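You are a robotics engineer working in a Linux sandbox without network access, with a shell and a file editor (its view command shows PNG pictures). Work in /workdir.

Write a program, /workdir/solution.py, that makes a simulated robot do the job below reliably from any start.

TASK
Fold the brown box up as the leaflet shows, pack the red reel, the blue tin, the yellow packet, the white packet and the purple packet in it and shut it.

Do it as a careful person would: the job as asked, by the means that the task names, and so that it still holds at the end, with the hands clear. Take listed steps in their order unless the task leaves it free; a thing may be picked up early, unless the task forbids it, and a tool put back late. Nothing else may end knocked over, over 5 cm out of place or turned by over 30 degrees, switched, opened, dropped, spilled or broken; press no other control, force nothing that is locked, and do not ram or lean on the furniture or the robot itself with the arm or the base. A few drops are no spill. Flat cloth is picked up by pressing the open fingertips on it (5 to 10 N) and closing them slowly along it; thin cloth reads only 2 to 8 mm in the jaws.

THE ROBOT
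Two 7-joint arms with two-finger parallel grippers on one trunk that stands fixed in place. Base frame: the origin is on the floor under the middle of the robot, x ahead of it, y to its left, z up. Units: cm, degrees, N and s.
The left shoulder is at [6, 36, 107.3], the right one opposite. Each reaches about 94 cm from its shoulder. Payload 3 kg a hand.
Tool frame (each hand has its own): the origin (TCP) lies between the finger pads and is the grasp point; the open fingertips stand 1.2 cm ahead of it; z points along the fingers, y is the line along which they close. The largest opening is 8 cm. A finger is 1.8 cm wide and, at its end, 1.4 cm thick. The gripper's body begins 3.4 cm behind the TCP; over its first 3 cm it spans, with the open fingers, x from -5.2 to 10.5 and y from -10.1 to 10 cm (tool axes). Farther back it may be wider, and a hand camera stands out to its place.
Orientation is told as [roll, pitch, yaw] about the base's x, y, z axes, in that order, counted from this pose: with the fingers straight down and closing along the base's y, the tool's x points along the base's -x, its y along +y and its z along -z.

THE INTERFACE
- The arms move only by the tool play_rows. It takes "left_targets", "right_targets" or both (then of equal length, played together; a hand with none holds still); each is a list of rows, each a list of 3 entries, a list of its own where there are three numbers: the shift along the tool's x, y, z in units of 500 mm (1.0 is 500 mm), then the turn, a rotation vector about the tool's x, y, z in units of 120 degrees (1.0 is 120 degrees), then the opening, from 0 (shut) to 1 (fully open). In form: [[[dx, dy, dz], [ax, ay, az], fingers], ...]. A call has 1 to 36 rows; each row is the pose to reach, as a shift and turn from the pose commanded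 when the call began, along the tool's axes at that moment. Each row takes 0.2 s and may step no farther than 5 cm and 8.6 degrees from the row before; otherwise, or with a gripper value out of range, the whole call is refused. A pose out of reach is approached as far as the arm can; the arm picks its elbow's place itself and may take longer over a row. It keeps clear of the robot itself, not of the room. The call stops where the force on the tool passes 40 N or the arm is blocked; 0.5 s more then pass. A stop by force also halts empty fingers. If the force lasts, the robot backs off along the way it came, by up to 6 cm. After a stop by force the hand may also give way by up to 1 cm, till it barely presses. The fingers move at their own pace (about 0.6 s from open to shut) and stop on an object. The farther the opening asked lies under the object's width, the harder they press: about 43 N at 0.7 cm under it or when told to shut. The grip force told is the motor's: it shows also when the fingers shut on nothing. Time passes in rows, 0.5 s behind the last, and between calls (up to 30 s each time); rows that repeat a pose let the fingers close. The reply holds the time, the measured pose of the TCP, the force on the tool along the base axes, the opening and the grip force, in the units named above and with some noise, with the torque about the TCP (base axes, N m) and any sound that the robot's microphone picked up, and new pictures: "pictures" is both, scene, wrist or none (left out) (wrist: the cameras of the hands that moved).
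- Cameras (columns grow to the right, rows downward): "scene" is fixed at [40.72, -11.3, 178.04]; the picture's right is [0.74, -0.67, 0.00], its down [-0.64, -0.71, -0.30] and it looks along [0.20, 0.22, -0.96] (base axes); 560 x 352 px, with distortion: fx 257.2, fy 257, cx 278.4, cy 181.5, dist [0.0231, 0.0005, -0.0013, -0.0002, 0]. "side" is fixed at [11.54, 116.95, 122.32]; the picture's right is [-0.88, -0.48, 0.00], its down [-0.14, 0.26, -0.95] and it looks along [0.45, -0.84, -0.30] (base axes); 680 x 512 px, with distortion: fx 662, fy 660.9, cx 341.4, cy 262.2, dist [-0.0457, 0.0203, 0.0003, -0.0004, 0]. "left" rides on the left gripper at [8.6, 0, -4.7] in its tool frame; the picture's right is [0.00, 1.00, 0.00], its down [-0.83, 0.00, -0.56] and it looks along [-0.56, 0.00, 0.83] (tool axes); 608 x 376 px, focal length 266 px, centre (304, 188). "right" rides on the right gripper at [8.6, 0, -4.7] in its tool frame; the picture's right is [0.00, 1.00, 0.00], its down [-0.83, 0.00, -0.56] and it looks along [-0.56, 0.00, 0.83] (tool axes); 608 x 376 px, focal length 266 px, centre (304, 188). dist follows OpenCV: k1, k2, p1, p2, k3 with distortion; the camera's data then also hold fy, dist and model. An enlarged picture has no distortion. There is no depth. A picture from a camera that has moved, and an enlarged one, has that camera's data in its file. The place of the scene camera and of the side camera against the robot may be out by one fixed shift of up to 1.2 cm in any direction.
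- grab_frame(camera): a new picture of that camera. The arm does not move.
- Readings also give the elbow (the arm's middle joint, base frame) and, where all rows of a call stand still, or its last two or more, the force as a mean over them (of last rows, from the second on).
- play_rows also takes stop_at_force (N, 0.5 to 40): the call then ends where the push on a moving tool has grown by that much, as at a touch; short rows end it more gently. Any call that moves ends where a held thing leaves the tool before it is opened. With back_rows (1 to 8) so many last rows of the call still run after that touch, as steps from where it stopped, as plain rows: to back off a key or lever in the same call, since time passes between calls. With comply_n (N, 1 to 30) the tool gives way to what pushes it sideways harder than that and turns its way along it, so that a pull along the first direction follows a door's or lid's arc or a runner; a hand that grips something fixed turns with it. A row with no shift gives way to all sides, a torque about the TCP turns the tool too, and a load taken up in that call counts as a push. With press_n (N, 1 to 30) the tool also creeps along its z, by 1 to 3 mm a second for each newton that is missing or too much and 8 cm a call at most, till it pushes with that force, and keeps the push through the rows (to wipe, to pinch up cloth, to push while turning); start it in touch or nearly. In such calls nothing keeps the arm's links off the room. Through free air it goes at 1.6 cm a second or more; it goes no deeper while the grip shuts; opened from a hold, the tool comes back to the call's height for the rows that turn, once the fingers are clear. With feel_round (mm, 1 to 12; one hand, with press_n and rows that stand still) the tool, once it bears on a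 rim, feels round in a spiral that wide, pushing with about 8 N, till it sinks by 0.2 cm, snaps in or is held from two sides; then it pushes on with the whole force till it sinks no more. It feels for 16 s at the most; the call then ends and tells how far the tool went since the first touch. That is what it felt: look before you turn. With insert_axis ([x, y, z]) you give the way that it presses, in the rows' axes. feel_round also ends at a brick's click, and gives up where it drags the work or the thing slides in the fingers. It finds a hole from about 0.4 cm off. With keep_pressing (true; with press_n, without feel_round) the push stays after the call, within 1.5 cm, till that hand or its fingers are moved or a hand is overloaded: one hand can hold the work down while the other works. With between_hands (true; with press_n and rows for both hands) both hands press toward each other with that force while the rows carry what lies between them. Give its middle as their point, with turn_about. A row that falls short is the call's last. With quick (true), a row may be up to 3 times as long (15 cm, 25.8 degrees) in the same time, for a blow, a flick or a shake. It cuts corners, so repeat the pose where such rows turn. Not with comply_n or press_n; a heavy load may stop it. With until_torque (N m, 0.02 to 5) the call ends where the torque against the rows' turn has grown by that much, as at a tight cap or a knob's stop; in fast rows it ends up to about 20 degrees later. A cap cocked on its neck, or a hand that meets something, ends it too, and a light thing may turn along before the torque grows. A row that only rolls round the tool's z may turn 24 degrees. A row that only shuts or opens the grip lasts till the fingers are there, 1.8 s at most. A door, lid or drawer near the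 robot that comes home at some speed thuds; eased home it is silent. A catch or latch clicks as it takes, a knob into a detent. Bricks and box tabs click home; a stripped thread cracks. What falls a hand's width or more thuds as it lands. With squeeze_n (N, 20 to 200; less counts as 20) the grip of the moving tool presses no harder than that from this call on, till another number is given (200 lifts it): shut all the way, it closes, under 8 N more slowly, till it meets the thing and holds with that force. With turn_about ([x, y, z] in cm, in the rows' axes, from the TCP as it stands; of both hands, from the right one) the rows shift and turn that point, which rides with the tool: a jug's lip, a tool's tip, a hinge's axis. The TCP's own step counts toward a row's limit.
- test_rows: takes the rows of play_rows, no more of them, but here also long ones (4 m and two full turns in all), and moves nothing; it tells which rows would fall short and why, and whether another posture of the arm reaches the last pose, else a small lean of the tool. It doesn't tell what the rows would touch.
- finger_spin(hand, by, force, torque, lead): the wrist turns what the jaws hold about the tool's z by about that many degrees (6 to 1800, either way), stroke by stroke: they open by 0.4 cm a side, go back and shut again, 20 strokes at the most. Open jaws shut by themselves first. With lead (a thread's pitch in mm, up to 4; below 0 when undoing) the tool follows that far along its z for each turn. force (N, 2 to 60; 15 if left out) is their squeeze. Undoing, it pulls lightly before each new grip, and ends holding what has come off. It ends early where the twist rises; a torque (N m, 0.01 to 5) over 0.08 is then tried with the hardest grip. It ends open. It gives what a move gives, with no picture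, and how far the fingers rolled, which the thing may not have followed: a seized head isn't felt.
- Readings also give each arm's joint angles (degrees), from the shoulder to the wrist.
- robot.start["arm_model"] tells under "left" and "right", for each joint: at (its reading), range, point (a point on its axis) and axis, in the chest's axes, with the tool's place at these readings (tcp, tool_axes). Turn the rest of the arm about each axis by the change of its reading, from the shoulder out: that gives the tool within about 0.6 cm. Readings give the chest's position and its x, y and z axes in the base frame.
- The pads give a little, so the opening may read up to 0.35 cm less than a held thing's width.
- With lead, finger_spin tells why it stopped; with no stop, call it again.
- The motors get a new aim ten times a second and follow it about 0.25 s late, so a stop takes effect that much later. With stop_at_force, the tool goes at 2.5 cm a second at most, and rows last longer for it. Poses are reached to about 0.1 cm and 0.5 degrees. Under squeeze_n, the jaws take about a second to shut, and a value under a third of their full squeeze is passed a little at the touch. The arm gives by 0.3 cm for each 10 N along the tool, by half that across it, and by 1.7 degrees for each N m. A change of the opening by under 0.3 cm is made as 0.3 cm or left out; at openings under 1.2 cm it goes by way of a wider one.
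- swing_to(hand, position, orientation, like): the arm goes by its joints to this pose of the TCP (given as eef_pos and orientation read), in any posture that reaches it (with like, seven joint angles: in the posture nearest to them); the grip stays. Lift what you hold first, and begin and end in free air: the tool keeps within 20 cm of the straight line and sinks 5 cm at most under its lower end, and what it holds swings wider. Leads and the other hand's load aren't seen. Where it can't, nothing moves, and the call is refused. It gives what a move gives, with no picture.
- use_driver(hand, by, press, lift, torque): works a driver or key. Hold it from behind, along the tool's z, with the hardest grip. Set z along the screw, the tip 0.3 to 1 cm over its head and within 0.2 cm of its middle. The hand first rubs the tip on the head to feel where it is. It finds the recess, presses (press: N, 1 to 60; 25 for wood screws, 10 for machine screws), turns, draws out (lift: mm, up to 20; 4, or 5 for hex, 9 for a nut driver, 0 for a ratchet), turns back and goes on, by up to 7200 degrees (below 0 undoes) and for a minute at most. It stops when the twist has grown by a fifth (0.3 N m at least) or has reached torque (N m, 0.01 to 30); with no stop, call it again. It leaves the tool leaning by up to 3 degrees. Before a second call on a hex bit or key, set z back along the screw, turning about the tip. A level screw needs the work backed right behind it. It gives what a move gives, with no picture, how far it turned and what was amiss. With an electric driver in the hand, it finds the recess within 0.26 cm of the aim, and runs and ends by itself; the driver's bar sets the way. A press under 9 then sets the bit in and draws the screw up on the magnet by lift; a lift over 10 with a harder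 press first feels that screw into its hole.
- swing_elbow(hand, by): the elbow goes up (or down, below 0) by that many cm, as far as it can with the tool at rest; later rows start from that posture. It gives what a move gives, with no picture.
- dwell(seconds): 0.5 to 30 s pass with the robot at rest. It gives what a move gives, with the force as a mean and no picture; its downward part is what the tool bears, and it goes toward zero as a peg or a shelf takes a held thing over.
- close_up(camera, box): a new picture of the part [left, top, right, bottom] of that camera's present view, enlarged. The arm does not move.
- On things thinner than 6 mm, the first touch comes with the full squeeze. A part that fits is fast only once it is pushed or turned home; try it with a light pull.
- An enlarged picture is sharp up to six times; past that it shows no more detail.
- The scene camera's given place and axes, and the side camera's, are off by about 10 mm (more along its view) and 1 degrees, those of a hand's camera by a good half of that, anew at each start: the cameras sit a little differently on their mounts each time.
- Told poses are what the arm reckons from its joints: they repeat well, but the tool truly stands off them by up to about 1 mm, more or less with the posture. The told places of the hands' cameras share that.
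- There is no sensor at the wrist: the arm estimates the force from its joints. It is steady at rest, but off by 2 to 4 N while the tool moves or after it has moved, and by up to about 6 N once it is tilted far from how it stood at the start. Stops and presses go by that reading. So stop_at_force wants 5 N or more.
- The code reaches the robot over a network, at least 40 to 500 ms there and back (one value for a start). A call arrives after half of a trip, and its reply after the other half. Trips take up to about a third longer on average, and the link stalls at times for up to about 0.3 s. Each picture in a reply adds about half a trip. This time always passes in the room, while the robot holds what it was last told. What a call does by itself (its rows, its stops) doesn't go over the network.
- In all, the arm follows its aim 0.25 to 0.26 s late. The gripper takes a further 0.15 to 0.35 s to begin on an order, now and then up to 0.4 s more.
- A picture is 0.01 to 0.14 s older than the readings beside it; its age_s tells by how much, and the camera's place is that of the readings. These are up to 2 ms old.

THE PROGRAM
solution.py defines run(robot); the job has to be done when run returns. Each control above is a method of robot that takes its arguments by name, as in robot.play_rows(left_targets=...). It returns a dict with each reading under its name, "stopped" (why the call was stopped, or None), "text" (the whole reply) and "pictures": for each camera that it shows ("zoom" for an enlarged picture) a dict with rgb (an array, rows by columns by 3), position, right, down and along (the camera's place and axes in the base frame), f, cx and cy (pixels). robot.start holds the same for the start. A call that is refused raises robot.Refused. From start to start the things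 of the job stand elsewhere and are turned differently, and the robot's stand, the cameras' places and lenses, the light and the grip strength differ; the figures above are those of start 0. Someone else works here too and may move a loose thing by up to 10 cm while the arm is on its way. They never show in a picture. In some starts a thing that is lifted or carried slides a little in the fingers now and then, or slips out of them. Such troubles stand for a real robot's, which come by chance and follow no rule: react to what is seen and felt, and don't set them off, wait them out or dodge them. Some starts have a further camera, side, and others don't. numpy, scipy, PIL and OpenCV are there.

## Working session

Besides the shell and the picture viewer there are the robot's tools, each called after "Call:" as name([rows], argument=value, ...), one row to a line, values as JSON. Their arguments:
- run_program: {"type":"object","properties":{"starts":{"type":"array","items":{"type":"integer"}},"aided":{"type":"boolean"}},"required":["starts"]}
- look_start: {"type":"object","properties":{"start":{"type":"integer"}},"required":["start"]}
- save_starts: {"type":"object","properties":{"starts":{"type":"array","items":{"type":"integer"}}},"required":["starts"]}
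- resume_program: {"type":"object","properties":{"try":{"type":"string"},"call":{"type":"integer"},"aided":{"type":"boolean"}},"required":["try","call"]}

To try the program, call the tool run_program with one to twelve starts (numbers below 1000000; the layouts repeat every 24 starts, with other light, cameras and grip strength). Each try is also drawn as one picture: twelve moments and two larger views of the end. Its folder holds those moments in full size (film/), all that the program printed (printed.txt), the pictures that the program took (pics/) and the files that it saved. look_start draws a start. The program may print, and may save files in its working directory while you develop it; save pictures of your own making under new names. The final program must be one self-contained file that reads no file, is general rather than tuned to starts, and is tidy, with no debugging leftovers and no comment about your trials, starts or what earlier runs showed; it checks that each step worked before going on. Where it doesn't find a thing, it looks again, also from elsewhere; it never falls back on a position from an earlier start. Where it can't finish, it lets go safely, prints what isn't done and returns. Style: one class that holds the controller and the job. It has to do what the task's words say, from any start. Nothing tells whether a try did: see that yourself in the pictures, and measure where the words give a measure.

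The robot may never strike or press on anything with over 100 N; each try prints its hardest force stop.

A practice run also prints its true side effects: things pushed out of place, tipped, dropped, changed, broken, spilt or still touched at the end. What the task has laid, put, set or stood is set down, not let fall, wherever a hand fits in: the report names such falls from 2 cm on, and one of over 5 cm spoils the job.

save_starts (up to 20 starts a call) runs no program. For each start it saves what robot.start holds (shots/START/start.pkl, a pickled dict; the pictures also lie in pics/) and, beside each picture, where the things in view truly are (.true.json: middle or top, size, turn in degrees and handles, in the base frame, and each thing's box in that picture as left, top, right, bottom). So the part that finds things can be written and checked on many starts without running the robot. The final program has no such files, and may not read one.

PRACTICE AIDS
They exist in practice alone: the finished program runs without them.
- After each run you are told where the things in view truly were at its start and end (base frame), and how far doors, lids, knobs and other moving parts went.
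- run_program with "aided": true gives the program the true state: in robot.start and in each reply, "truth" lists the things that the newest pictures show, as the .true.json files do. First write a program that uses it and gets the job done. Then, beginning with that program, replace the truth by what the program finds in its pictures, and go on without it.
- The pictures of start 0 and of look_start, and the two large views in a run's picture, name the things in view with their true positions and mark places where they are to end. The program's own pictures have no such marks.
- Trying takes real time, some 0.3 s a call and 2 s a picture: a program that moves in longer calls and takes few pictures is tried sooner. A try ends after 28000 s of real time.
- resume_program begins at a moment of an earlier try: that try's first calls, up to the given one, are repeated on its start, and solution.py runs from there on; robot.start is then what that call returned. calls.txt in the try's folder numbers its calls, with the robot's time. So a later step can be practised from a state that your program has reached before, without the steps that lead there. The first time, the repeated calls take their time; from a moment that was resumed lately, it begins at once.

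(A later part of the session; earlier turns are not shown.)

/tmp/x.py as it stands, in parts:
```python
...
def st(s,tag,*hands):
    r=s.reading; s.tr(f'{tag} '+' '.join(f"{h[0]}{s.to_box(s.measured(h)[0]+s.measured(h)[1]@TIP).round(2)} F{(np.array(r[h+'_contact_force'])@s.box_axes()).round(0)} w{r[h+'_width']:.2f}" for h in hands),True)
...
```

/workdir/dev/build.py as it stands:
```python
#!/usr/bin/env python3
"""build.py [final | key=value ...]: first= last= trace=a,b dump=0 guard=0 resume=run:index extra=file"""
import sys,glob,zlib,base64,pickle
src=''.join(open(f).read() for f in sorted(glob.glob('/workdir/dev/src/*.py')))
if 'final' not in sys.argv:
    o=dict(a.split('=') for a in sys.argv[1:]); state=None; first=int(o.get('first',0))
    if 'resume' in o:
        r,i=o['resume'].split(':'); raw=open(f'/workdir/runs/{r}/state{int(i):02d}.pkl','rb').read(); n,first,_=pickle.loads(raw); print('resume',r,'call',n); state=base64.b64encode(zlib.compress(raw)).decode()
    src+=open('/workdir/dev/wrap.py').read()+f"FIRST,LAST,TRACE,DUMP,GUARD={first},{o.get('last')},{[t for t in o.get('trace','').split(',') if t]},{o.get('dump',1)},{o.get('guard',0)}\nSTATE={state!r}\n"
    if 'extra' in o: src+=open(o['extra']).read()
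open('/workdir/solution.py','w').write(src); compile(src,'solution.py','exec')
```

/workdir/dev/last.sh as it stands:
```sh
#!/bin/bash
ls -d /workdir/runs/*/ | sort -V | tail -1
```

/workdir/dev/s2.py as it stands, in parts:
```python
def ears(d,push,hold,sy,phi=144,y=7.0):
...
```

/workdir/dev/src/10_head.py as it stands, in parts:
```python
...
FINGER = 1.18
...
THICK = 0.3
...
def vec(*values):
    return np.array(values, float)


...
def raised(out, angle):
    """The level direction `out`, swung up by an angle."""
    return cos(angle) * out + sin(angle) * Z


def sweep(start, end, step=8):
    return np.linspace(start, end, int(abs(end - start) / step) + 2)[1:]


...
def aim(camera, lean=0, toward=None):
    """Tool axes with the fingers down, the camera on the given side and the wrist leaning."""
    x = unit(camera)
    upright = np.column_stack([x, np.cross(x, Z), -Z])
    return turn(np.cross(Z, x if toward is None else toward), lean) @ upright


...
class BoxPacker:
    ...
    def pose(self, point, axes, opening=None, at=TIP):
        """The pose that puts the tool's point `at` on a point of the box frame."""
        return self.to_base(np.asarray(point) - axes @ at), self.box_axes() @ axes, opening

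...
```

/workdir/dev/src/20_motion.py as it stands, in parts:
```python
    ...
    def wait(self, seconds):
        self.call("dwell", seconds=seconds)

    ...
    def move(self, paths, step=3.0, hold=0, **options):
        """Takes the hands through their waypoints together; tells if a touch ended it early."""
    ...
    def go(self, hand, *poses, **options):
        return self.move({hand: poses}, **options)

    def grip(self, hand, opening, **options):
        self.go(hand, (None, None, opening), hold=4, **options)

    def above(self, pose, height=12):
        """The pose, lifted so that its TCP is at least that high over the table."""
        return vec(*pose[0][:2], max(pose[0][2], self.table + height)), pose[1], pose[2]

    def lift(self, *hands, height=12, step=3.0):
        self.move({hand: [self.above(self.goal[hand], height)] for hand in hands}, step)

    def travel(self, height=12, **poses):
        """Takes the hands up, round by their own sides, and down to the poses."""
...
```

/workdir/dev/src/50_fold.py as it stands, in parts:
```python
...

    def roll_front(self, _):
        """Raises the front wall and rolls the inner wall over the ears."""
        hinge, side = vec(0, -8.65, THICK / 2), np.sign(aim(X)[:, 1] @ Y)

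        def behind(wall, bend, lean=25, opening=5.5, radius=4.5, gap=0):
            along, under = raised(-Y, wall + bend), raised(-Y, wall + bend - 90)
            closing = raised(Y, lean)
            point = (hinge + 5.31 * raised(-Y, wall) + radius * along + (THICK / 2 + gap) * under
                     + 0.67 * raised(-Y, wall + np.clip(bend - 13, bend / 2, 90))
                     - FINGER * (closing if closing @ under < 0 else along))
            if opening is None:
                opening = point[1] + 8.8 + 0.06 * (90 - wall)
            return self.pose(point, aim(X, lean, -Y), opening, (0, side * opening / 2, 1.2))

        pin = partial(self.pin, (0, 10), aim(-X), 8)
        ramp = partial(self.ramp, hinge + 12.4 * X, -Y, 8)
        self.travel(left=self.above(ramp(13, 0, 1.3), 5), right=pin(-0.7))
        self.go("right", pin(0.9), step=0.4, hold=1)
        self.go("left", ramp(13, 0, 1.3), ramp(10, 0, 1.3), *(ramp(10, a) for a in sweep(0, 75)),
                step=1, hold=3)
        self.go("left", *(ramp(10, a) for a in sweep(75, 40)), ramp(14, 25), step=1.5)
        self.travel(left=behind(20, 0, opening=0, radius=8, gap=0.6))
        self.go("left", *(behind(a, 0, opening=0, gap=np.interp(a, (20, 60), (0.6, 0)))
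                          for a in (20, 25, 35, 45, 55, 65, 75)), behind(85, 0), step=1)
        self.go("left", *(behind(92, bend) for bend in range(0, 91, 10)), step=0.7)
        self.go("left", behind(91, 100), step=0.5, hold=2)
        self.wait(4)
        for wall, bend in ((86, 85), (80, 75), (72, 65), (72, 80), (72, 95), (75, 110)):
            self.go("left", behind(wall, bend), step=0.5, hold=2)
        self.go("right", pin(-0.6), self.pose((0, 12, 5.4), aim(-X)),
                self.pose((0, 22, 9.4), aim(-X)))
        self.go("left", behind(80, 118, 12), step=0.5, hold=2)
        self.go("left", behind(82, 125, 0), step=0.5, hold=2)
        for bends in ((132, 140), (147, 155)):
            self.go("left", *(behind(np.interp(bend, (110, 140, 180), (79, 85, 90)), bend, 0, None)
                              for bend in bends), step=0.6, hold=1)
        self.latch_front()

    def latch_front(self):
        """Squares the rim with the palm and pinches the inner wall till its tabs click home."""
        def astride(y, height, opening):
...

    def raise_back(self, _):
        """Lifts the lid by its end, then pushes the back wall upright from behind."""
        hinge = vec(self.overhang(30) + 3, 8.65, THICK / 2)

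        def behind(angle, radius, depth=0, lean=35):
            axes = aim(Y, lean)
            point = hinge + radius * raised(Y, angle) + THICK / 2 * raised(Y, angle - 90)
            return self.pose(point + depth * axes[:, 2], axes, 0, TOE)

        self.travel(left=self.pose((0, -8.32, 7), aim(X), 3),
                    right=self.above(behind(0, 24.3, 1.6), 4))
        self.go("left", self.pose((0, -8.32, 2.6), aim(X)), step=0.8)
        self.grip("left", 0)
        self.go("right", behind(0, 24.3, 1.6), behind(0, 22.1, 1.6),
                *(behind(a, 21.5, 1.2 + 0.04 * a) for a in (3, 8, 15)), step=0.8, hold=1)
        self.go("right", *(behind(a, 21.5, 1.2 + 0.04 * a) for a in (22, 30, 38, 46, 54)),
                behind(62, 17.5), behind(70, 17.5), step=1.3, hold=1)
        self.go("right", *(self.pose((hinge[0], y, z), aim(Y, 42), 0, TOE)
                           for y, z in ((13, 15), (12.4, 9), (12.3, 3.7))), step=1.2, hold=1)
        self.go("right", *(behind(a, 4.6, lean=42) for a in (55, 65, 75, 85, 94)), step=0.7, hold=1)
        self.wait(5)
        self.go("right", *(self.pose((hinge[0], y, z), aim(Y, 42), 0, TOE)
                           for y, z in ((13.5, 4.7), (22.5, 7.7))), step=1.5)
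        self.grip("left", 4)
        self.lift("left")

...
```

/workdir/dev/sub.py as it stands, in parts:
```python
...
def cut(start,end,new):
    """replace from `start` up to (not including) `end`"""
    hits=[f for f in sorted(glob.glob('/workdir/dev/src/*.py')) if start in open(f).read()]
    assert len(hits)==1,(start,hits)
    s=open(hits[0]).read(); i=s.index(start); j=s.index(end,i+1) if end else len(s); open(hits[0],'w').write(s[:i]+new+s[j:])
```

```bash
cd /workdir && for r in 034 035; do echo == $r; grep -n "" runs/${r}_start18/log.txt | cut -c1-220 | head -40; done; ls /tmp/*.py /workdir/*.py /workdir/dev/x* 2>/dev/null
```

```text
== 034
1:#1 start: [51.0, 5.6, 74.2] -180.0 0 FrWa=90 InWa=106 lSi=86 rFrEa=91 rSi=86 WaTo=46
2:  #2  l at [-0.06 -7.86  2.26] err [-0.06  0.03  0.26] F [ 1.4 -1.1  8.3] w 1.97 sw 2
3:#3 : [51.1, 5.6, 74.1] -180.0 0 InWa=113 rFrEa=90 WaTo=50
4:  #4  l at [-0.03 -7.81  1.45] err [-0.03 -0.01  0.05] F [ 1.5 -1.6  5.9] w 2.11 sw 2
5:#5 : [51.1, 5.6, 74.1] -180.0 0 InWa=118 WaTo=46
6:  #6 (-7.7, 0.2, 2.8) l at [-0.09 -7.5   1.23] err [-0.08  0.2   1.03] F [ 6.1  0.2 26. ] w 2.9 sw 1
7:#7 : [51.1, 5.6, 74.1] -180.0 0 InWa=88 lSi=88 rFrEa=90 rSi=88 WaTo=69
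8:  #8 (-7.5, -0.1, 2.8) l at [-0.11 -7.43  1.01] err [-0.1   0.07  1.11] F [ 7.1 -2.2 28.4] w 2.88 sw 1
9:#9 : [51.1, 5.6, 74.1] -180.0 0 InWa=68 lSi=89 rSi=89 WaTo=89
10:  #11 (-7.5, 1.7, 2.8) l at [ 0.04 -7.5   1.66] err [ 0.04 -0.   -0.04] F [-0.8  0.5  1.7] w 2.74 sw 2
11:#12 : [51.0, 5.6, 74.4] -180.0 1 BaWa=2 FrWa=88 InWa=86 lSi=88 rFrEa=90 rSi=88 WaTo=73
12:  #13 (-7.8, 1.7, 2.0) l at [-0.   -7.81  1.66] err [ 0.   -0.01 -0.04] F [1.  1.3 1.9] w 1.87 sw 2
13:#14 : [51.1, 5.5, 74.3] -180.0 1 InWa=96
14:  #15 (-8.1, 1.7, 1.4) l at [-0.01 -8.08  1.68] err [-0.01  0.02 -0.02] F [-0.5  2.2  1.7] w 1.42 sw 2
15:#16 : [51.1, 5.5, 74.2] -180.0 0 FrWa=89 InWa=104 Li=-1 WaTo=69
16:  #17 (-8.1, 0.8, 1.4) l at [-0.09 -8.09  1.22] err [-0.08  0.01  0.42] F [ 0.6 -0.9 11.4] w 1.44 sw 1
17:#18 : [51.1, 5.6, 74.1] -180.0 0 WaTo=71
18:  #19 (-8.1, 0.2, 1.4) l at [-0.1  -8.08  1.22] err [-0.09  0.02  1.02] F [ 6.4 -3.7 26.6] w 1.44 sw 1
19:#20 : [51.1, 5.6, 74.1] -180.0 0 InWa=103
20:  #21 (-8.0, -0.2, 1.4) l at [-0.12 -8.05  1.21] err [-0.11 -0.06  1.41] F [ 9.7 -7.7 36.6] w 1.46 sw 1
21:#22 : [51.1, 5.5, 74.1] -180.0 0 
22:  #23 (-8.3, -0.2, 0) l at [-0.16 -8.23  1.21] err [-0.15  0.07  1.41] F [ 6.  -1.8 31.7] w 1.13 sw 1
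23:#24 : [51.1, 5.5, 74.2] -180.0 0 BaWa=1 InWa=107 WaTo=70
24:#28 open: [51.2, 5.5, 74.1] -180.0 0 WaTo=71
25:#30 free: [51.2, 5.5, 74.1] -180.0 0 
26:  #33 elbow left [ 47.1  31.4  12.4 108.1  -9.4  41.4  64.9] -> [ 16.  43.  47. 106. -41.  50.  84.] got [16.2, 42.6, 47.1, 106.0, -40.3, 49.6, 83.4] sw 30 in 1.9s None
27:#36 seesaw: [50.9, 5.5, 75.4] 180.0 14 lBaEa=83 lLiWi=1 rBaEa=82
28:#40 rest on finger: [50.9, 5.5, 74.5] 179.0 4 
29:  #41  l at [-1.08 23.96  0.34] err [-0.07  0.16  0.94] F [ 3.5 -5.6 20.2] w 4.03 sw 32
30:#42 held: [50.9, 5.4, 74.2] 179.0 0 lLiWi=16 Li=0
31:  #43 115 r at [-8.44 23.74  3.75] err [-0.17 -0.06  0.19] F [-4.1  0.6 -0.3] w 4.13 sw 45
32:  #43  l at [-1.08 23.96  0.34] err [-0.07  0.16  0.94] F [ 3.3 -5.4 20.1] w 4.03 sw 32
33:#44 : [50.9, 5.4, 74.2] 179.0 0 lLiWi=102
34:#48 off: [50.9, 5.5, 74.1] 179.0 0 lLiWi=58
35:  #50 elbow left [ 68.   26.   -0.2 119.  -61.6  37.  119. ] -> [ 54.  27.  15. 117. -62.  43. 114.] got [67.9, 26.0, -0.1, 119.0, -61.7, 36.9, 119.0] sw -0 in 0.9s None
36:  #52  r at [ 0.01 23.81  0.3 ] err [0.01 0.01 0.9 ] F [ 5.4  4.1 24.9] w 4.1 sw 30
37:#53 held: [50.9, 5.5, 74.2] 179.0 0 
38:  #54 115 l at [ 8.43 23.95  3.81] err [0.15 0.16 0.25] F [3.4 1.  1.1] w 4.03 sw -27
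39:  #54  r at [-0.04 23.79  0.3 ] err [-0.04 -0.01  0.9 ] F [ 3.6  3.  24.4] w 4.1 sw 30
40:#55 : [50.9, 5.5, 74.2] 179.0 0 rLiWi=110
== 035
1:#1 start: [51.2, 5.5, 74.1] -180.0 0 FrWa=90 InWa=108 lSi=88 Li=-1 rFrEa=90 rSi=88 WaTo=71
2:  #3 ! heard: click, click
3:  #3 (-8.3, 0.6, 3) l at [-0.08 -8.15  1.13] err [-0.07  0.15  0.53] F [ 4.2 -1.1 14.6] w 3.02 sw 1
4:#4 : [51.2, 5.5, 74.1] -180.0 0 InWa=99 WaTo=81
5:  #5 (-8.25, -0.1, 3) l at [-0.12 -8.1   1.01] err [-0.1   0.15  1.11] F [ 7.6 -2.  28.2] w 3.02 sw 1
6:#6 : [51.2, 5.5, 74.1] -180.0 0 InWa=90 WaTo=89
7:['stopped', 'text', 't', 'chest position', 'chest axes', 'truth', 'pictures'] t: 322.1
8:left_eef_pos: [51.26, 13.6, 76.21]
9:left_orientation: [-0.1, -0.6, 0.1]
10:left_contact_force: [-7.6, 2.0, 28.2]
11:left_mean force: [-7.65, 2.07, 28.31]
12:left_wrist_torque: [-0.09, 0.02, 0.06]
13:left_width: 3.02
14:left_finger_force: 0.1
15:left_joint angles: [22.7, 28.7, 2.9, 134.3, -5.3, 16.5, 30.3]
16:left_elbow: [26.48, 26.99, 131.11]
17:right_eef_pos: [50.9, -16.61, 84.59]
18:right_orientation: [0.0, 0.0, -179.6]
19:right_contact_force: [-1.3, 0.7, -0.8]
20:right_mean force: [-1.3, 0.67, -0.69]
21:right_wrist_torque: [-0.02, -0.06, -0.12]
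22:right_width: 7.82
23:right_finger_force: 0.0
24:right_joint angles: [-44.0, 33.8, 63.3, 135.8, -51.0, 39.7, -122.0]
25:right_elbow: [26.0, -45.1, 131.49]
26:left joints allow a turn about the tool's z of: [280.0, -140.0]
27:chest position: [-0.06, -0.01, 107.29]
28:chest axes: [[1.0, 0.0, 0.0006], [0.0, 1.0, 0.0001], [-0.0006, -0.0001, 1.0]]
29:  #7 (-8.2, -0.4, 3) l at [-0.13 -8.09  1.01] err [-0.11  0.11  1.41] F [10.  -4.6 35.1] w 3.02 sw 1
30:#8 : [51.2, 5.5, 74.1] -180.0 0 
31:  #9 (-8.3, -0.4, 0) l at [-0.31 -8.11  0.99] err [-0.29  0.19  1.39] F [ 4.7 -1.7 31. ] w 0.94 sw 1
32:#10 : [51.4, 5.2, 74.3] -180.0 1 InWa=88 lSi=90 rSi=90 WaTo=92
33:#12 : [51.4, 5.2, 74.2] -180.0 0 
34:  #13 (-8.3, -0.4, 3) l at [-0.38 -8.06  1.02] err [-0.36  0.23  1.42] F [1.2 2.1 2.9] w 3.02 sw 1
35:#14 : [51.4, 5.2, 74.1] -180.0 0 WaTo=91
36:#16 free: [51.4, 5.2, 74.1] -180.0 0 
37:  #17 hands -1.6 apart in row 12 of 13
38:TROUBLE hands would meet
39:  #16  l at [ 0.04 -8.29 10.84] err [0. 0. 0.] F [ 1.2 -0.6  0.2] w 3.02 sw 1
40:  #16  r at [ 0.39 22.1   9.35] err [ 0.02 -0.01 -0.01] F [ 0.6 -0.4 -0.7] w 7.82 sw 30
/tmp/x.py
/workdir/dev/xt.py
/workdir/solution.py
```

```bash
cd /workdir && cat /tmp/x.py; cat runs/056_start9/log.txt runs/057_start9/log.txt | cut -c1-210; ls runs/056_start9 runs/057_start9; grep -n "click" runs/*/log.txt | head
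```

```text
def zoom(s,cam,p,size,name):
    pic=s.call('grab_frame',camera=cam)['pictures'][cam]; pic=dict(pic,camera=cam,axes=np.column_stack([pic[k] for k in('right','down','along')]))
    P=s.to_base(p); c=s.project(pic,P,s.mounts.get(cam,np.zeros(6))); r=size/2*pic['f']/((P-pic['position'])@pic['axes'][:,2]); H,W=pic['rgb'].shape[:2]
    box=[int(max(c[0]-r,0)),int(max(c[1]-r*.6,0)),int(min(c[0]+r,W)),int(min(c[1]+r*.6,H))]
    cv2.imwrite(f'z_{name}.png',s.call('close_up',camera=cam,box=box)['pictures']['zoom']['rgb'][...,::-1])
def st(s,tag,*hands):
    r=s.reading; s.tr(f'{tag} '+' '.join(f"{h[0]}{s.to_box(s.measured(h)[0]+s.measured(h)[1]@TIP).round(2)} F{(np.array(r[h+'_contact_force'])@s.box_axes()).round(0)} w{r[h+'_width']:.2f}" for h in hands),True)
def MAIN(s):
    s.box=vec(56.85,1.93,180.05); s.digits=1
    def at(y,z,w,hold=3): s.go('left',s.pose((0,y,z),aim(X),w),step=.25,hold=hold); st(s,(y,z,w),'left')
    s.travel(left=s.pose((0,-8.33,2.5),aim(X),3))
    at(-8.33,1.5,0,6); at(-8.33,-.3,0); at(-8.33,-.3,1.5); at(-8.33,2,3)
    if 'click' in s.heard: return
    R=aim(-X,22)
    s.travel(right=s.pose((-8,-8.3,7),R,0))
    s.go('right',s.pose((-8,-8.3,6),R,0))
    for d in(.6,1.0,1.3):
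        s.move({'left':[s.pose((0,-8.3,1.13-d),aim(X),3)],'right':[s.pose((-8,-8.3,5.8+.33-d),R,0)]},step=.2,hold=3); st(s,d,'left','right')
    s.lift('left','right',step=1); st(s,'free')
   #229 ! : 5.38 times; it has an f, cx and cy of its own
   #231 ! : 5.38 times; it has an f, cx and cy of its own
  #236 t693 touch l[ 0.05 -8.28  1.29] F[-0. -4.  2.] w3.11 [56.8, 1.9, 74.1] -180.0 0 BaWa=2 FrWa=90 InWa=109 lBaEa=94 lFrEa=90 lLiWi=1 lSi=88 Li=-2 rBaEa=91 rFrEa=90 rSi=88 WaTo=70
  #238 t696 15 l[-0.04 -8.22  1.14] F[ 2. -2. 16.] w3.11 [56.8, 1.9, 74.1] -180.0 0 
  #240 t700 22 l[-0.05 -8.21  1.13] F[ 4. -4. 21.] w3.11 [56.8, 1.8, 74.1] -180.0 0 
  #242 t703 30 l[-0.07 -8.16  1.11] F[ 7. -6. 30.] w3.11 [56.8, 1.8, 74.1] -180.0 0 
END call 242 t 703
  #229 t683 (-9.3, 0.7, 4.5) l[-0.06 -9.23  1.12] F[ 2. -4.  9.] w4.51 [56.8, 1.9, 74.1] -180.0 0 FrWa=89.8 InWa=108.5 lBaEa=94.2 lFrEa=89.6 lLiWi=1.3 lSi=88.3 Li=-1.7 LiFl=0.3 rBaEa=91.2 rFrEa=89.6 rSi=88.3 Wa
  #231 t686 (-9.3, 0.7, 3.2) l[-0.05 -9.24  1.13] F[ 0. -3.  9.] w3.18 [56.8, 1.9, 74.1] -180.0 0 
  #233 t688 (-9.3, 0.7, 2.8) l[-0.02 -9.18  1.13] F[ 4. -3.  8.] w2.81 [56.8, 2.0, 74.1] -180.0 0 InWa=107.5
  #235 t691 (-9.3, 0.7, 2.4) l[-0.04 -9.18  1.14] F[ 3. -2.  9.] w2.44 [56.8, 2.1, 74.1] -180.0 0 InWa=107.8 lFrEa=89.8 rFrEa=89.8
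  #237 t693 (-9.3, 0.7, 2.0) l[-0.05 -9.15  1.14] F[ 3. -1. 10.] w2.07 [56.8, 2.3, 74.1] 180.0 0 
  #239 t696 (-9.3, 0, 2.0) l[-0.07 -9.13  1.12] F[ 7. -4. 26.] w2.04 [56.8, 2.3, 74.1] 180.0 0 WaTo=69.9
  #241 t698 (-9.3, 0, 1.6) l[-0.06 -9.    1.12] F[ 5. -3. 24.] w1.70 [56.8, 2.3, 74.1] 180.0 0 FrWa=90.4 InWa=108.6 lFrEa=90.7 rFrEa=90.7 WaTo=69.0
   #242 force 34 in 
  #243 t701 (-9.3, -0.3, 1.6) l[-0.07 -8.98  1.12] F[10. -5. 32.] w1.70 [56.8, 2.3, 74.1] 180.0 0 
  #245 t704 (-9.3, 0.7, 4) l[-0.05 -9.16  1.13] F[-1. -1.  9.] w4.00 [56.8, 2.3, 74.2] 180.0 0 FrWa=89.7 InWa=107.4 lFrEa=89.7 rFrEa=89.7 WaTo=70.1
  #247 t707 (-9.3, 3, 4) l[ 0.   -9.31  3.06] F[ 1. -1. -2.] w4.00 [56.8, 2.4, 74.1] -180.0 0 
END call 247 t 707
runs/056_start9:
calls.txt
film
film.png
log.txt
pics
printed.txt
solution.py
z_a.png
z_b.png

runs/057_start9:
calls.txt
film
film.png
log.txt
pics
printed.txt
solution.py
runs/035_start18/log.txt:2:  #3 ! heard: click, click
runs/036_start18/log.txt:3:  #5 ! heard: click, click
runs/037_start18/log.txt:3:  #5 ! heard: click, click
runs/038_start18/log.txt:3:  #5 ! heard: click, click
runs/039_start18/log.txt:3:  #5 ! heard: click, click
```

View /workdir/runs/056_start9/z_a.png

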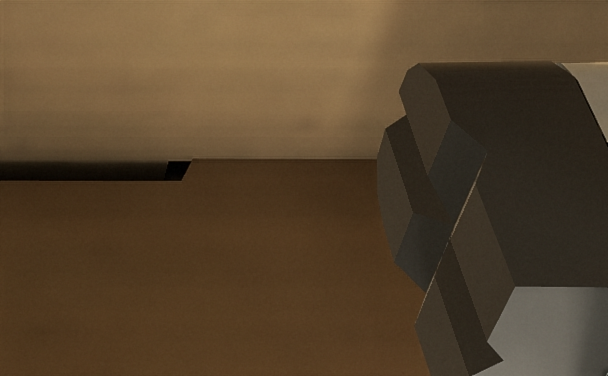

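```bash
cd /workdir && cat > /tmp/m.py <<'E'
def MAIN(s):
    s.box=vec(56.85,1.93,180.05); s.digits=1
    def at(y,z,w,hold=3,x=0,**k):
        s.go('left',s.pose((x,y,z),aim(X),w),step=.25,hold=hold,**k); st(s,(x,y,z,w),'left')
        if 'click' in s.heard: raise StopIteration
    try:
        s.travel(left=s.pose((0,-8.33,2.5),aim(X),3))
        at(-8.33,1.6,3); at(-8.33,1.6,1.5); at(-8.33,1.6,0,6); at(-8.33,1.6,1.2,6); at(-8.33,1.6,3); at(-8.3,.6,3); at(-8.3,-.1,3); at(-8.3,2,3)
        R=aim(-X,22)
        s.travel(right=s.pose((-8,-8.3,7),R,0))
        s.go('right',s.pose((-8,-8.3,6),R,0))
        for d in(.6,1.0,1.3):
            s.move({'left':[s.pose((0,-8.3,1.13-d),aim(X),3)],'right':[s.pose((-8,-8.3,5.8+.33-d),R,0)]},step=.2,hold=3); st(s,d,'left','right')
    except StopIteration: pass
    s.lift('left','right',step=1); st(s,'free')
E
cat dev/xt.py /tmp/m.py > /tmp/x.py; python3 dev/build.py resume=055_start9:9 extra=/tmp/x.py
```

```text
resume 055_start9 call 225
```

Call:
resume_program(try="055_start9", call=328, aided=true)

```text
start 9: the program crashed; ended at 709 s after 19 calls; force stops 0; side effects: parcel front is still touched; parcel inner is still touched; picture: runs/059_start9/film.png
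truly, at the start (base frame, cm): brown box middle [66.5, 3.1, 74.1], turned 153.0 degrees; red reel middle [76.9, 34.7, 74.9], turned -82.0 degrees; brown box inside top [66.4, 2.9, 74.3], turned 153.0 degrees; blue tin middle [93.0, 42.9, 74.9], turned 72.0 degrees; yellow packet middle [64.1, 34.8, 74.9], turned -116.0 degrees; white packet middle [90.7, -40.4, 74.8], turned -73.0 degrees; purple packet middle [64.8, -38.2, 74.9], turned -97.0 degrees; brown box left lid wing middle [66.8, -22.3, 74.1], turned to 0.0 degrees (shut 90.0, open 0.0); brown box lid middle [56.5, -16.6, 74.1], turned to -0.0 degrees (shut 90.0, open 0.0); brown box lid flap middle [51.8, -25.9, 74.1], turned to 0.0 degrees (shut 90.0, open 0.0); brown box left back ear middle [72.8, -12.7, 74.1], turned to 0.0 degrees (shut 90.0, open 0.0); brown box back wall middle [61.3, -7.0, 74.1], turned to -0.0 degrees (shut 90.0, open 0.0); brown box right lid wing middle [45.8, -11.6, 74.1], turned to 0.0 degrees (shut 90.0, open 0.0); brown box right back ear middle [50.0, -1.1, 74.1], turned to 0.0 degrees (shut 90.0, open 0.0); brown box left side middle [77.9, -2.7, 74.1], turned to 0.0 degrees (shut 90.0, open 0.0); brown box right side middle [55.0, 8.9, 74.1], turned to 0.0 degrees (shut 90.0, open 0.0)
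truly, at the end (base frame, cm): brown box middle [56.7, 2.9, 74.4], turned 180.0 degrees; red reel middle [76.9, 34.7, 74.9], turned -82.0 degrees; brown box inside top [56.7, 2.7, 74.6], turned 180.0 degrees; blue tin middle [79.2, 44.7, 74.9], turned 74.0 degrees; yellow packet middle [64.1, 34.8, 74.9], turned -116.0 degrees; white packet middle [80.4, -44.6, 74.8], turned -72.0 degrees; purple packet middle [65.4, -40.6, 74.9], turned -97.0 degrees; brown box inner wall middle [56.7, 9.7, 77.9], turned to 84.0 degrees (shut 90.0, open 0.0); brown box front wall middle [56.7, 11.5, 77.3], turned to 88.0 degrees (shut 90.0, open 0.0); brown box wall top middle [56.7, 11.2, 80.1], turned to 69.7 degrees (shut 90.0, open 0.0); brown box left front ear middle [64.0, 11.1, 77.4], turned to 89.4 degrees (shut 90.0, open 0.0); brown box left side middle [67.0, 2.8, 77.1], turned to 88.1 degrees (shut 90.0, open 0.0); brown box right side middle [46.5, 2.8, 77.1], turned to 88.1 degrees (shut 90.0, open 0.0); brown box left back ear middle [64.0, -5.3, 76.9], turned to 94.0 degrees (shut 90.0, open 0.0); brown box right back ear middle [49.4, -5.5, 76.9], turned to 91.0 degrees (shut 90.0, open 0.0); brown box back wall middle [56.7, -8.5, 74.2], turned to 2.4 degrees (shut 90.0, open 0.0)
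truly, parts that move: brown box left lid wing turns from 90 (shut) to 0 (open) degrees: 0 at the start, 0 to 1.3 on the way, 1.3 at the end; brown box lid turns from 90 (shut) to 0 (open) degrees: -0 at the start, -1.7 to -0 on the way, -1.7 at the end; brown box lid flap turns from 90 (shut) to 0 (open) degrees: 0 at the start, 0 to 0.3 on the way, 0.3 at the end; brown box left back ear turns from 90 (shut) to 0 (open) degrees: 0 at the start, 0 to 94.2 on the way, 94 at the end; brown box back wall turns from 90 (shut) to 0 (open) degrees: -0 at the start, -0 to 2.4 on the way, 2.4 at the end; brown box right lid wing turns from 90 (shut) to 0 (open) degrees: 0 at the start, 0 to 0 on the way, 0 at the end; brown box right back ear turns from 90 (shut) to 0 (open) degrees: 0 at the start, 0 to 91.2 on the way, 91 at the end; brown box left side turns from 90 (shut) to 0 (open) degrees: 0 at the start, 0 to 89.4 on the way, 88.1 at the end
Traceback (most recent call last):
  File "solution.py", line 1359, in run
    try: MAIN(d)
         ~~~~^^^
  File "solution.py", line 1381, in MAIN
    s.travel(right=s.pose((-8,-8.3,7),R,0))
    ~~~~~~~~^^^^^^^^^^^^^^^^^^^^^^^^^^^^^^^
  File "solution.py", line 310, in travel
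    self.move(paths, step=4)
    ~~~~~~~~~^^^^^^^^^^^^^^^
  File "solution.py", line 281, in move
    raise RuntimeError("a pose is out of reach" if short else "a hand was stopped")
RuntimeError: a pose is out of reach
```

```bash
cd /workdir && cat $(dev/last.sh)/log.txt | cut -c1-250
```

```text
  #229 t682 (0, -8.33, 1.6, 3) l[ 0.03 -8.32  1.62] F[ 1. -2.  2.] w3.11 [56.8, 1.9, 74.1] -180.0 0 FrWa=89.8 InWa=108.6 lBaEa=94.2 lFrEa=89.6 lLiWi=1.3 lSi=88.3 Li=-1.7 LiFl=0.3 rBaEa=91.2 rFrEa=89.6 rSi=88.3 WaTo=69.7
  #231 t684 (0, -8.33, 1.6, 1.5) l[ 0.03 -8.32  1.62] F[ 1. -2.  2.] w1.52 [56.8, 1.9, 74.1] -180.0 0 
  #233 t688 (0, -8.33, 1.6, 0) l[ 0.03 -8.32  1.62] F[ 0. -2.  2.] w0.93 [56.7, 1.8, 74.2] -180.0 0 FrWa=90.0 InWa=109.9 WaTo=70.2
  #235 t691 (0, -8.33, 1.6, 1.2) l[ 0.04 -8.31  1.65] F[ 2. -1.  1.] w1.22 [56.7, 2.0, 74.2] 180.0 0 FrWa=89.7 InWa=106.6 lBaEa=94.0 rBaEa=91.0 WaTo=69.4
  #237 t693 (0, -8.33, 1.6, 3) l[ 0.03 -8.29  1.66] F[ 2. -0.  1.] w3.00 [56.7, 2.6, 74.1] 180.0 0 FrWa=88.1 InWa=89.4 lFrEa=89.4 lSi=88.0 rFrEa=89.4 rSi=88.0 WaTo=66.0
  #239 t696 (0, -8.3, 0.6, 3) l[-0.02 -8.24  1.14] F[ 3. -2. 14.] w3.00 [56.7, 2.7, 74.1] 180.0 0 FrWa=88.4 InWa=85.4 lSi=87.7 rSi=87.7 WaTo=71.4
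  #241 t699 (0, -8.3, -0.1, 3) l[-0.03 -8.32  0.91] F[ 7. -5. 25.] w2.85 [56.8, 2.7, 74.4] 180.0 2 FrWa=88.8 InWa=67.3 lFrEa=89.7 lSi=89.4 rFrEa=89.7 rSi=89.4 WaTo=92.2
  #243 t703 (0, -8.3, 2, 3) l[ 0.05 -8.28  2.  ] F[-0. -3. -1.] w3.00 [56.7, 2.9, 74.5] 180.0 2 FrWa=88.0 InWa=83.8 lFrEa=89.4 lSi=88.2 rFrEa=89.4 rSi=88.2 WaTo=70.5
   #244 ! travel: right hand out of reach, approached as far as the arm can: row 17 (row 17: the arm is stretched; short by 1.0 cm and 2.0 degrees)
Traceback (most recent call last):
  File "solution.py", line 1359, in run
    try: MAIN(d)
         ~~~~^^^
  File "solution.py", line 1381, in MAIN
    s.travel(right=s.pose((-8,-8.3,7),R,0))
    ~~~~~~~~^^^^^^^^^^^^^^^^^^^^^^^^^^^^^^^
  File "solution.py", line 310, in travel
    self.move(paths, step=4)
    ~~~~~~~~~^^^^^^^^^^^^^^^
  File "solution.py", line 281, in move
    raise RuntimeError("a pose is out of reach" if short else "a hand was stopped")
RuntimeError: a pose is out of reach
```

```bash
cd /workdir && cat > /tmp/m.py <<'E'
def MAIN(s):
    s.box=vec(56.85,1.93,180.05); s.digits=1
    def at(y,z,w,hold=3,x=0,**k):
        s.go('left',s.pose((x,y,z),aim(X),w),step=.25,hold=hold,**k); st(s,(x,y,z,w),'left')
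    s.travel(left=s.pose((0,-8.33,2.5),aim(X),3))
    at(-8.33,1.3,3); at(-8.33,1.3,0,8,squeeze_n=20); at(-8.33,.7,0); at(-8.33,.2,0); at(-8.33,-.1,0,6); at(-8.33,-.1,3); at(-8.33,1.8,3); at(-8.3,.6,3); at(-8.3,-.1,3); at(-8.3,2,3)
    s.lift('left','right',step=1); st(s,'free')
E
cat dev/xt.py /tmp/m.py > /tmp/x.py; python3 dev/build.py resume=055_start9:9 extra=/tmp/x.py
```

```text
resume 055_start9 call 225
```

Call:
resume_program(try="055_start9", call=328, aided=true)

```text
start 9: the program crashed; ended at 693 s after 11 calls; force stops 1, the hardest at 46 N; side effects: parcel front is still touched; parcel inner is still touched; parcel roll is still touched; picture: runs/060_start9/film.png
truly, at the start (base frame, cm): brown box middle [66.5, 3.1, 74.1], turned 153.0 degrees; red reel middle [76.9, 34.7, 74.9], turned -82.0 degrees; brown box inside top [66.4, 2.9, 74.3], turned 153.0 degrees; blue tin middle [93.0, 42.9, 74.9], turned 72.0 degrees; yellow packet middle [64.1, 34.8, 74.9], turned -116.0 degrees; white packet middle [90.7, -40.4, 74.8], turned -73.0 degrees; purple packet middle [64.8, -38.2, 74.9], turned -97.0 degrees; brown box left lid wing middle [66.8, -22.3, 74.1], turned to 0.0 degrees (shut 90.0, open 0.0); brown box lid middle [56.5, -16.6, 74.1], turned to -0.0 degrees (shut 90.0, open 0.0); brown box lid flap middle [51.8, -25.9, 74.1], turned to 0.0 degrees (shut 90.0, open 0.0); brown box left back ear middle [72.8, -12.7, 74.1], turned to 0.0 degrees (shut 90.0, open 0.0); brown box back wall middle [61.3, -7.0, 74.1], turned to -0.0 degrees (shut 90.0, open 0.0); brown box right lid wing middle [45.8, -11.6, 74.1], turned to 0.0 degrees (shut 90.0, open 0.0); brown box right back ear middle [50.0, -1.1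, 74.1], turned to 0.0 degrees (shut 90.0, open 0.0); brown box left side middle [77.9, -2.7, 74.1], turned to 0.0 degrees (shut 90.0, open 0.0); brown box right side middle [55.0, 8.9, 74.1], turned to 0.0 degrees (shut 90.0, open 0.0)
truly, at the end (base frame, cm): brown box middle [56.8, 1.8, 74.2], turned -180.0 degrees; red reel middle [76.9, 34.7, 74.9], turned -82.0 degrees; brown box inside top [56.8, 1.6, 74.3], turned -180.0 degrees; blue tin middle [79.2, 44.7, 74.9], turned 74.0 degrees; yellow packet middle [64.1, 34.8, 74.9], turned -116.0 degrees; white packet middle [80.4, -44.6, 74.8], turned -72.0 degrees; purple packet middle [65.4, -40.6, 74.9], turned -97.0 degrees; brown box front wall middle [56.8, 10.5, 76.8], turned to 89.7 degrees (shut 90.0, open 0.0); brown box inner wall middle [56.8, 9.8, 77.0], turned to 103.3 degrees (shut 90.0, open 0.0); brown box wall top middle [56.8, 10.1, 79.5], turned to 77.0 degrees (shut 90.0, open 0.0); brown box left front ear middle [64.1, 10.2, 76.9], turned to 89.6 degrees (shut 90.0, open 0.0); brown box right front ear middle [49.5, 10.2, 76.9], turned to 89.6 degrees (shut 90.0, open 0.0); brown box left side middle [67.0, 1.8, 76.8], turned to 88.7 degrees (shut 90.0, open 0.0); brown box right side middle [46.6, 1.8, 76.8], turned to 88.7 degrees (shut 90.0, open 0.0); brown box left back ear middle [64.1, -6.3, 76.9], turned to 94.1 degrees (shut 90.0, open 0.0); brown box right back ear middle [49.5, -6.5, 76.9], turned to 91.1 degrees (shut 90.0, open 0.0)
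truly, parts that move: brown box left lid wing turns from 90 (shut) to 0 (open) degrees: 0 at the start, 0 to 1.3 on the way, 1.3 at the end; brown box lid turns from 90 (shut) to 0 (open) degrees: -0 at the start, -1.7 to -0 on the way, -1.7 at the end; brown box lid flap turns from 90 (shut) to 0 (open) degrees: 0 at the start, 0 to 0.3 on the way, 0.3 at the end; brown box left back ear turns from 90 (shut) to 0 (open) degrees: 0 at the start, 0 to 94.2 on the way, 94.1 at the end; brown box back wall turns from 90 (shut) to 0 (open) degrees: -0 at the start, -0 to -0 on the way, -0 at the end; brown box right lid wing turns from 90 (shut) to 0 (open) degrees: 0 at the start, 0 to 0 on the way, 0 at the end; brown box right back ear turns from 90 (shut) to 0 (open) degrees: 0 at the start, 0 to 91.2 on the way, 91.1 at the end; brown box left side turns from 90 (shut) to 0 (open) degrees: 0 at the start, 0 to 88.7 on the way, 88.7 at the end
Traceback (most recent call last):
  File "solution.py", line 1359, in run
    try: MAIN(d)
         ~~~~^^^
  File "solution.py", line 1377, in MAIN
    at(-8.33,1.3,3); at(-8.33,1.3,0,8,squeeze_n=20); at(-8.33,.7,0); at(-8.33,.2,0); at(-8.33,-.1,0,6); at(-8.33,-.1,3); at(-8.33,1.8,3); at(-8.3,.6,3); at(-8.3,-.1,3); at(-8.3,2,3)
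                                                                                     ~~^^^^^^^^^^^^^^^
  File "solution.py", line 1375, in at
    s.go('left',s.pose((x,y,z),aim(X),w),step=.25,hold=hold,**k); st(s,(x,y,z,w),'left')
    ~~~~^^^^^^^^^^^^^^^^^^^^^^^^^^^^^^^^^^^^^^^^^^^^^^^^^^^^^^^^
  File "solution.py", line 286, in go
    return self.move({hand: poses}, **options)
           ~~~~~~~~~^^^^^^^^^^^^^^^^^^^^^^^^^^
  File "solution.py", line 281, in move
    raise RuntimeError("a pose is out of reach" if short else "a hand was stopped")
RuntimeError: a hand was stopped
```

```bash
cd /workdir && cat $(dev/last.sh)/log.txt | cut -c1-250
```

```text
  #229 t682 (0, -8.33, 1.3, 3) l[ 0.04 -8.33  1.39] F[ 1. -2.  2.] w3.11 [56.8, 1.9, 74.1] -180.0 0 FrWa=89.8 InWa=108.6 lBaEa=94.2 lFrEa=89.6 lLiWi=1.3 lSi=88.3 Li=-1.7 LiFl=0.3 rBaEa=91.2 rFrEa=89.6 rSi=88.3 WaTo=69.7
  #231 t686 (0, -8.33, 1.3, 0) l[ 0.04 -8.34  1.39] F[ 1. -2.  2.] w0.93 [56.7, 1.9, 74.2] -180.0 0 FrWa=90.0 InWa=110.1 WaTo=70.0
  #233 t689 (0, -8.33, 0.7, 0) l[ 0.02 -8.33  1.39] F[ 6. -4. 16.] w0.93 [56.7, 1.8, 74.1] 180.0 0 
  #235 t691 (0, -8.33, 0.2, 0) l[-0.05 -8.3   1.31] F[ 8. -6. 25.] w0.93 [56.8, 1.8, 74.1] 180.0 0 InWa=107.0 lSi=88.5 rSi=88.5 WaTo=73.2
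   #236 ! : stopped in row 3 (left hand): the force on the tool passed its limit at 46 N (the readings are from after the stop); the commanded pose is now the measured one
Traceback (most recent call last):
  File "solution.py", line 1359, in run
    try: MAIN(d)
         ~~~~^^^
  File "solution.py", line 1377, in MAIN
    at(-8.33,1.3,3); at(-8.33,1.3,0,8,squeeze_n=20); at(-8.33,.7,0); at(-8.33,.2,0); at(-8.33,-.1,0,6); at(-8.33,-.1,3); at(-8.33,1.8,3); at(-8.3,.6,3); at(-8.3,-.1,3); at(-8.3,2,3)
                                                                                     ~~^^^^^^^^^^^^^^^
  File "solution.py", line 1375, in at
    s.go('left',s.pose((x,y,z),aim(X),w),step=.25,hold=hold,**k); st(s,(x,y,z,w),'left')
    ~~~~^^^^^^^^^^^^^^^^^^^^^^^^^^^^^^^^^^^^^^^^^^^^^^^^^^^^^^^^
  File "solution.py", line 286, in go
    return self.move({hand: poses}, **options)
           ~~~~~~~~~^^^^^^^^^^^^^^^^^^^^^^^^^^
  File "solution.py", line 281, in move
    raise RuntimeError("a pose is out of reach" if short else "a hand was stopped")
RuntimeError: a hand was stopped
```

```bash
cd /workdir; grep -n -A14 "== 9" runs/054_start9/log.txt | cut -c1-220;  grep -n -A14 "== 9" runs/054_start18/log.txt | cut -c1-220; cat dev/s4.py | head -70
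```

```text
51:== 9 fold the front (call 225, t 512)
52-   #234 hands 1.0 apart, row 17/18 in roll_front
53-   #246 ! roll_front: stopped in row 4 (left hand): the held thing left the tool; the commanded pose is now the measured one
54-   #248 ! roll_front: stopped in row 3 (left hand): the held thing left the tool; the commanded pose is now the measured one
55-   #250 ! roll_front/latch_front: stopped in row 4 (left hand): the held thing left the tool; the commanded pose is now the measured one
56-   #257 ! roll_front/latch_front: stopped in row 4 (left hand): the held thing left the tool; the commanded pose is now the measured one
57-   #265 ! roll_front/latch_front: stopped in row 4 (left hand): the held thing left the tool; the commanded pose is now the measured one
58-   #273 ! roll_front/latch_front: stopped in row 5 (left hand): the held thing left the tool; the commanded pose is now the measured one
59-   #280 ! roll_front/latch_front/lift: stopped in row 5 (left hand): the held thing left the tool; the commanded pose is now the measured one
60-   search_box 26
61-  #286 t662 look [ 56.08   7.5  162.77] n164 [55.4, 5.8, 74.1] 163.0 0 BaWa=1 FrWa=52 InWa=69 lSi=80 Li=1 rSi=81 WaTo=39
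62-  #286 WITHDRAW dev: front at 52.5 ['work', 'f', 'fold']
63-  #287 t662  [55.4, 5.8, 74.1] 163.0 0 
64-END call 291 t 670
def front(d,push='left',hold='right',x=0.):
    t=-Y; h=V(x,-8.65,.15); RH=aim(-X); hp=d.P((0,10,.3),RH,8)
    f=Flap(d,(12.4,-8.65,.15),t,10.0); a=f.at(0,1.3,13)
    d.transit(**{push:d.over(a,5),hold:d.over(hp,2.2)}); press(d,hold,(0,10),RH,.9); d.st(hold)
    d.go(push,a,f.at(0,1.3),*f.arc(0,75),step=1,hold=3)
    d.go(push,*f.arc(75,40),f.at(25,r=14),step=1.5); d.tr('rest')
    R0=aim(X); k=np.sign(R0[:,1]@Y)
    def dirn(a): return cos(a)*t+sin(a)*Z
    def G(t1,ph,roll,w,r=4.5,off=0):
        e=dirn(t1+ph); n=dirn(t1+ph-90); yh=cos(roll)*Y+sin(roll)*Z
        p=h+5.31*dirn(t1)+.67*dirn(t1+np.clip(ph-13,ph/2,90))+r*e+(.15+off)*n-1.18*(yh if yh@n<0 else e)
        if w is None: w=p[1]+8.8+(90-t1)*.06
        return d.P(p,aim(X,t,roll),w,(0,k*w/2,1.2))
    pad=lambda:(0,k*d.last[push+'_width']/2,1.2)
    d.transit(**{push:G(20,0,25,0,8,.6)})
    d.go(push,G(20,0,25,0,4.5,.6),*[G(v,0,25,0,4.5,np.interp(v,[20,60],[.6,0])) for v in range(25,76,10)],G(85,0,25,5.5),step=1); d.st(push,85,pad()); d.tr()
    T1=lambda ph:np.interp(ph,[0,35,80,110,140,180],[90,92,79,79,85,90]); RO=lambda ph:np.interp(ph,[95,125],[25,0])
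    def seg(a,b,w,**k):
        d.go(push,*[G(T1(v),v,RO(v),w) for v in np.linspace(a,b,int((b-a)/8)+2)],step=.6,hold=1); d.st(push,b,pad()); d.tr()
    def to(t1,ph,roll=25,w=5.5,r=4.5,**k): d.go(push,G(t1,ph,roll,w,r),step=.5,hold=2); d.st(push,(t1,ph),pad()); d.tr()
    d.go(push,*[G(92,v,25,5.5) for v in range(0,91,10)],step=.7); to(91,100)
    d.r.dwell(seconds=4); d.n+=1; d.tr()
    to(86,85); to(80,75); to(72,65); d.zoom('side',d.W([0,-5,5]),35)
    to(72,80); to(72,95); to(75,110); d.zoom('side',d.W([0,-5,5]),35)
    p=d.cmd[hold][0]; d.go(hold,(p+1.5*Z,None,None),(p+6*Z+d.B@Y*2,None,None),(p+10*Z+d.B@Y*12,None,None)); d.tr('alone')
    to(80,118,12); to(82,125,0); d.zoom('side',d.W([0,-5,4]),35)
    for a,b in((125,140),(140,155),(155,170)): seg(a,b,None)
    d.zoom('side',d.W([0,-5,4]),35)
    d.go(push,d.P((x,-8.32,2.3),R0,.5),step=.5,hold=3); d.st(push,'pinch'); d.tr(); print(d.last['text'][-300:])
    d.go(push,(None,None,3),hold=3); d.go(push,d.up(push)); d.tr('free'); d.zoom('side',d.W([0,0,4]),45)
```

```bash
cd /workdir && cat dev/sub.py && cat > /tmp/ed.py <<'E'
import sys; sys.path.insert(0,'/workdir/dev')
from sub import *
cut('    def roll_front(self, _):','    def raise_back(self, _):','''    def roll_front(self, _):
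        """Raises the front wall and rolls the inner wall over the ears.

        The other hand holds a side wall upright, whose end stops the front wall.
        """
        hinge, side = vec(1.5, -8.65, THICK / 2), np.sign(aim(X)[:, 1] @ Y)

        def behind(wall, bend, lean=25, opening=5.5, radius=4.5, gap=0):
            along, under = raised(-Y, wall + bend), raised(-Y, wall + bend - 90)
            closing = raised(Y, lean)
            point = (hinge + 5.31 * raised(-Y, wall) + radius * along + (THICK / 2 + gap) * under
                     + 0.67 * raised(-Y, wall + min(bend / 2, 48))
                     - FINGER * (closing if closing @ under < 0 else along))
            if opening is None:
                opening = point[1] + 8.8
            return self.pose(point, aim(X, lean, -Y), opening, (0, side * opening / 2, 1.2))

        def clamp(height, opening, x=-10.15):
            return self.pose((x, 5.5, height), aim(Y), opening)

        ramp = partial(self.ramp, hinge + 10.9 * X, -Y, 8)
        self.travel(left=self.above(ramp(13, 0, 1.3), 5), right=clamp(7, 4, -10.8))
        self.go("right", clamp(1.3, 4, -10.8), step=1.2)
        self.go("right", clamp(1.3, 0), step=0.2, hold=6, squeeze_n=200)
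        self.go("right", clamp(0.6, 0), step=0.2)
        self.go("left", ramp(13, 0, 1.3), ramp(10, 0, 1.3), *(ramp(10, a) for a in sweep(0, 75)),
                step=1, hold=3)
        self.go("left", *(ramp(10, a) for a in sweep(75, 40)), ramp(14, 25), step=1.5)
        self.travel(left=behind(20, 0, opening=0, radius=8, gap=0.6))
        self.go("left", *(behind(a, 0, opening=0, gap=np.interp(a, (20, 60), (0.6, 0)))
                          for a in (20, 25, 35, 45, 55, 65, 75)), behind(85, 0), step=1)
        self.go("left", *(behind(90, bend) for bend in range(0, 61, 10)), step=0.7)
        self.go("left", *(behind(90, bend) for bend in (70, 80, 90)), step=0.5)
        self.go("left", behind(89, 100, 18), behind(88, 110, 9), behind(88, 120, 0), step=0.5, hold=1)
        self.go("left", *(behind(90, bend, 0, None) for bend in (130, 140)), step=0.5, hold=1)
        self.go("left", *(behind(90, bend, 0, None) for bend in (148, 155)), step=0.5, hold=1)
        self.latch_front()
        self.grip("right", 3)
        self.lift("left", "right", step=1.2)

    def latch_front(self):
        """Squares the rim with the palm, then pinches and presses till the tabs click home."""
        def astride(y, height, opening, hold=3, **options):
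            self.go("left", self.pose((1.5, y, height), aim(X), opening), step=0.2, hold=hold,
                    **options)

        self.heard = ""
        astride(-7.8, 1.5, 2.1)
        astride(-7.7, 0.2, 2.8)
        astride(-7.5, -0.1, 2.8)
        self.wait(3)
        astride(-7.5, 1.6, 2.8)
        for _ in range(3):
            astride(-8.33, 1.4, 0, 8, squeeze_n=20)
            astride(-8.33, 0.3, 0, stop_at_force=30)
            self.grip("left", 3)
            astride(-8.3, 1.6, 3)
            astride(-8.25, -0.1, 3)
            astride(-8.3, 1.6, 3)
            if "click" in self.heard:
                return
        raise RuntimeError("the tabs don't click into their slots")

''')
E
python3 /tmp/ed.py; Q=1 IK=1 EDGE=45 python3 dev/dry.py 0 18 2>&1 | tail -20
```

```text
import glob
def sub(old,new,count=1):
    hits=[f for f in sorted(glob.glob('/workdir/dev/src/*.py')) if old in open(f).read()]
    assert len(hits)==1 and (count==0 or open(hits[0]).read().count(old)==count),(old[:60],hits)
    s=open(hits[0]).read(); open(hits[0],'w').write(s.replace(old,new))
def cut(start,end,new):
    """replace from `start` up to (not including) `end`"""
    hits=[f for f in sorted(glob.glob('/workdir/dev/src/*.py')) if start in open(f).read()]
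    assert len(hits)==1,(start,hits)
    s=open(hits[0]).read(); i=s.index(start); j=s.index(end,i+1) if end else len(s); open(hits[0],'w').write(s[:i]+new+s[j:])
   #138 hands 0.6 apart, row 0/1 in roll_front/latch_front/grip
   #139 hands 0.6 apart, row 6/7 in roll_front/latch_front
   #140 hands 0.5 apart, row 8/9 in roll_front/latch_front
   #141 hands 0.6 apart, row 0/9 in roll_front/latch_front
   #142 hands 0.6 apart, row 0/2 in roll_front/latch_front
   #143 hands 0.6 apart, row 0/6 in roll_front/latch_front
   #144 hands 0.6 apart, row 0/1 in roll_front/latch_front/grip
   #145 hands 0.6 apart, row 6/7 in roll_front/latch_front
   #146 hands 0.5 apart, row 8/9 in roll_front/latch_front
   #147 hands 0.6 apart, row 0/9 in roll_front/latch_front
  #147 WITHDRAW the tabs don't click into their slots ['work', 'f', 'fold', 'fold', 'roll_front', 'latch_front']
   #148 hands 0.6 apart, row 0/1 in withdraw/withdraw/grip
   #149 hands 0.6 apart, row 0/9 in withdraw/withdraw/lift
   #151 hands 0.6 apart, row 2/9 in withdraw/withdraw/lift
Stopped: the tabs don't click into their slots. Not done: fold the front, fold the far wing, fold the far wing, fold the near wing, fold the flap, fold the back, pack the yellow packet, pack the purple packet, pack the white packet, pack the red reel, pack the blue tin, shut the box, push the box onto the table
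  limit fold the far side left 13 bend_far/travel J4 [-85.  31. 106. 161. -81.  37. -50.]
  limit fold the near side left 13 fold_side/crease/travel J4 [-85.  31. 106. 161. -81.  36. -50.]
  limit fold the near front ear left 10 fold_ear/travel J4 [-76.  30.  83. 164. -79.   8. -11.]
  limit fold the near back ear right 11 fold_ear/travel J4 [-76.  30.  87. 163. -69.  12. -17.]
  limit fold the front left 3 roll_front/travel J4 [-100.   30.   99.  171.   21.   15. -110.]
```

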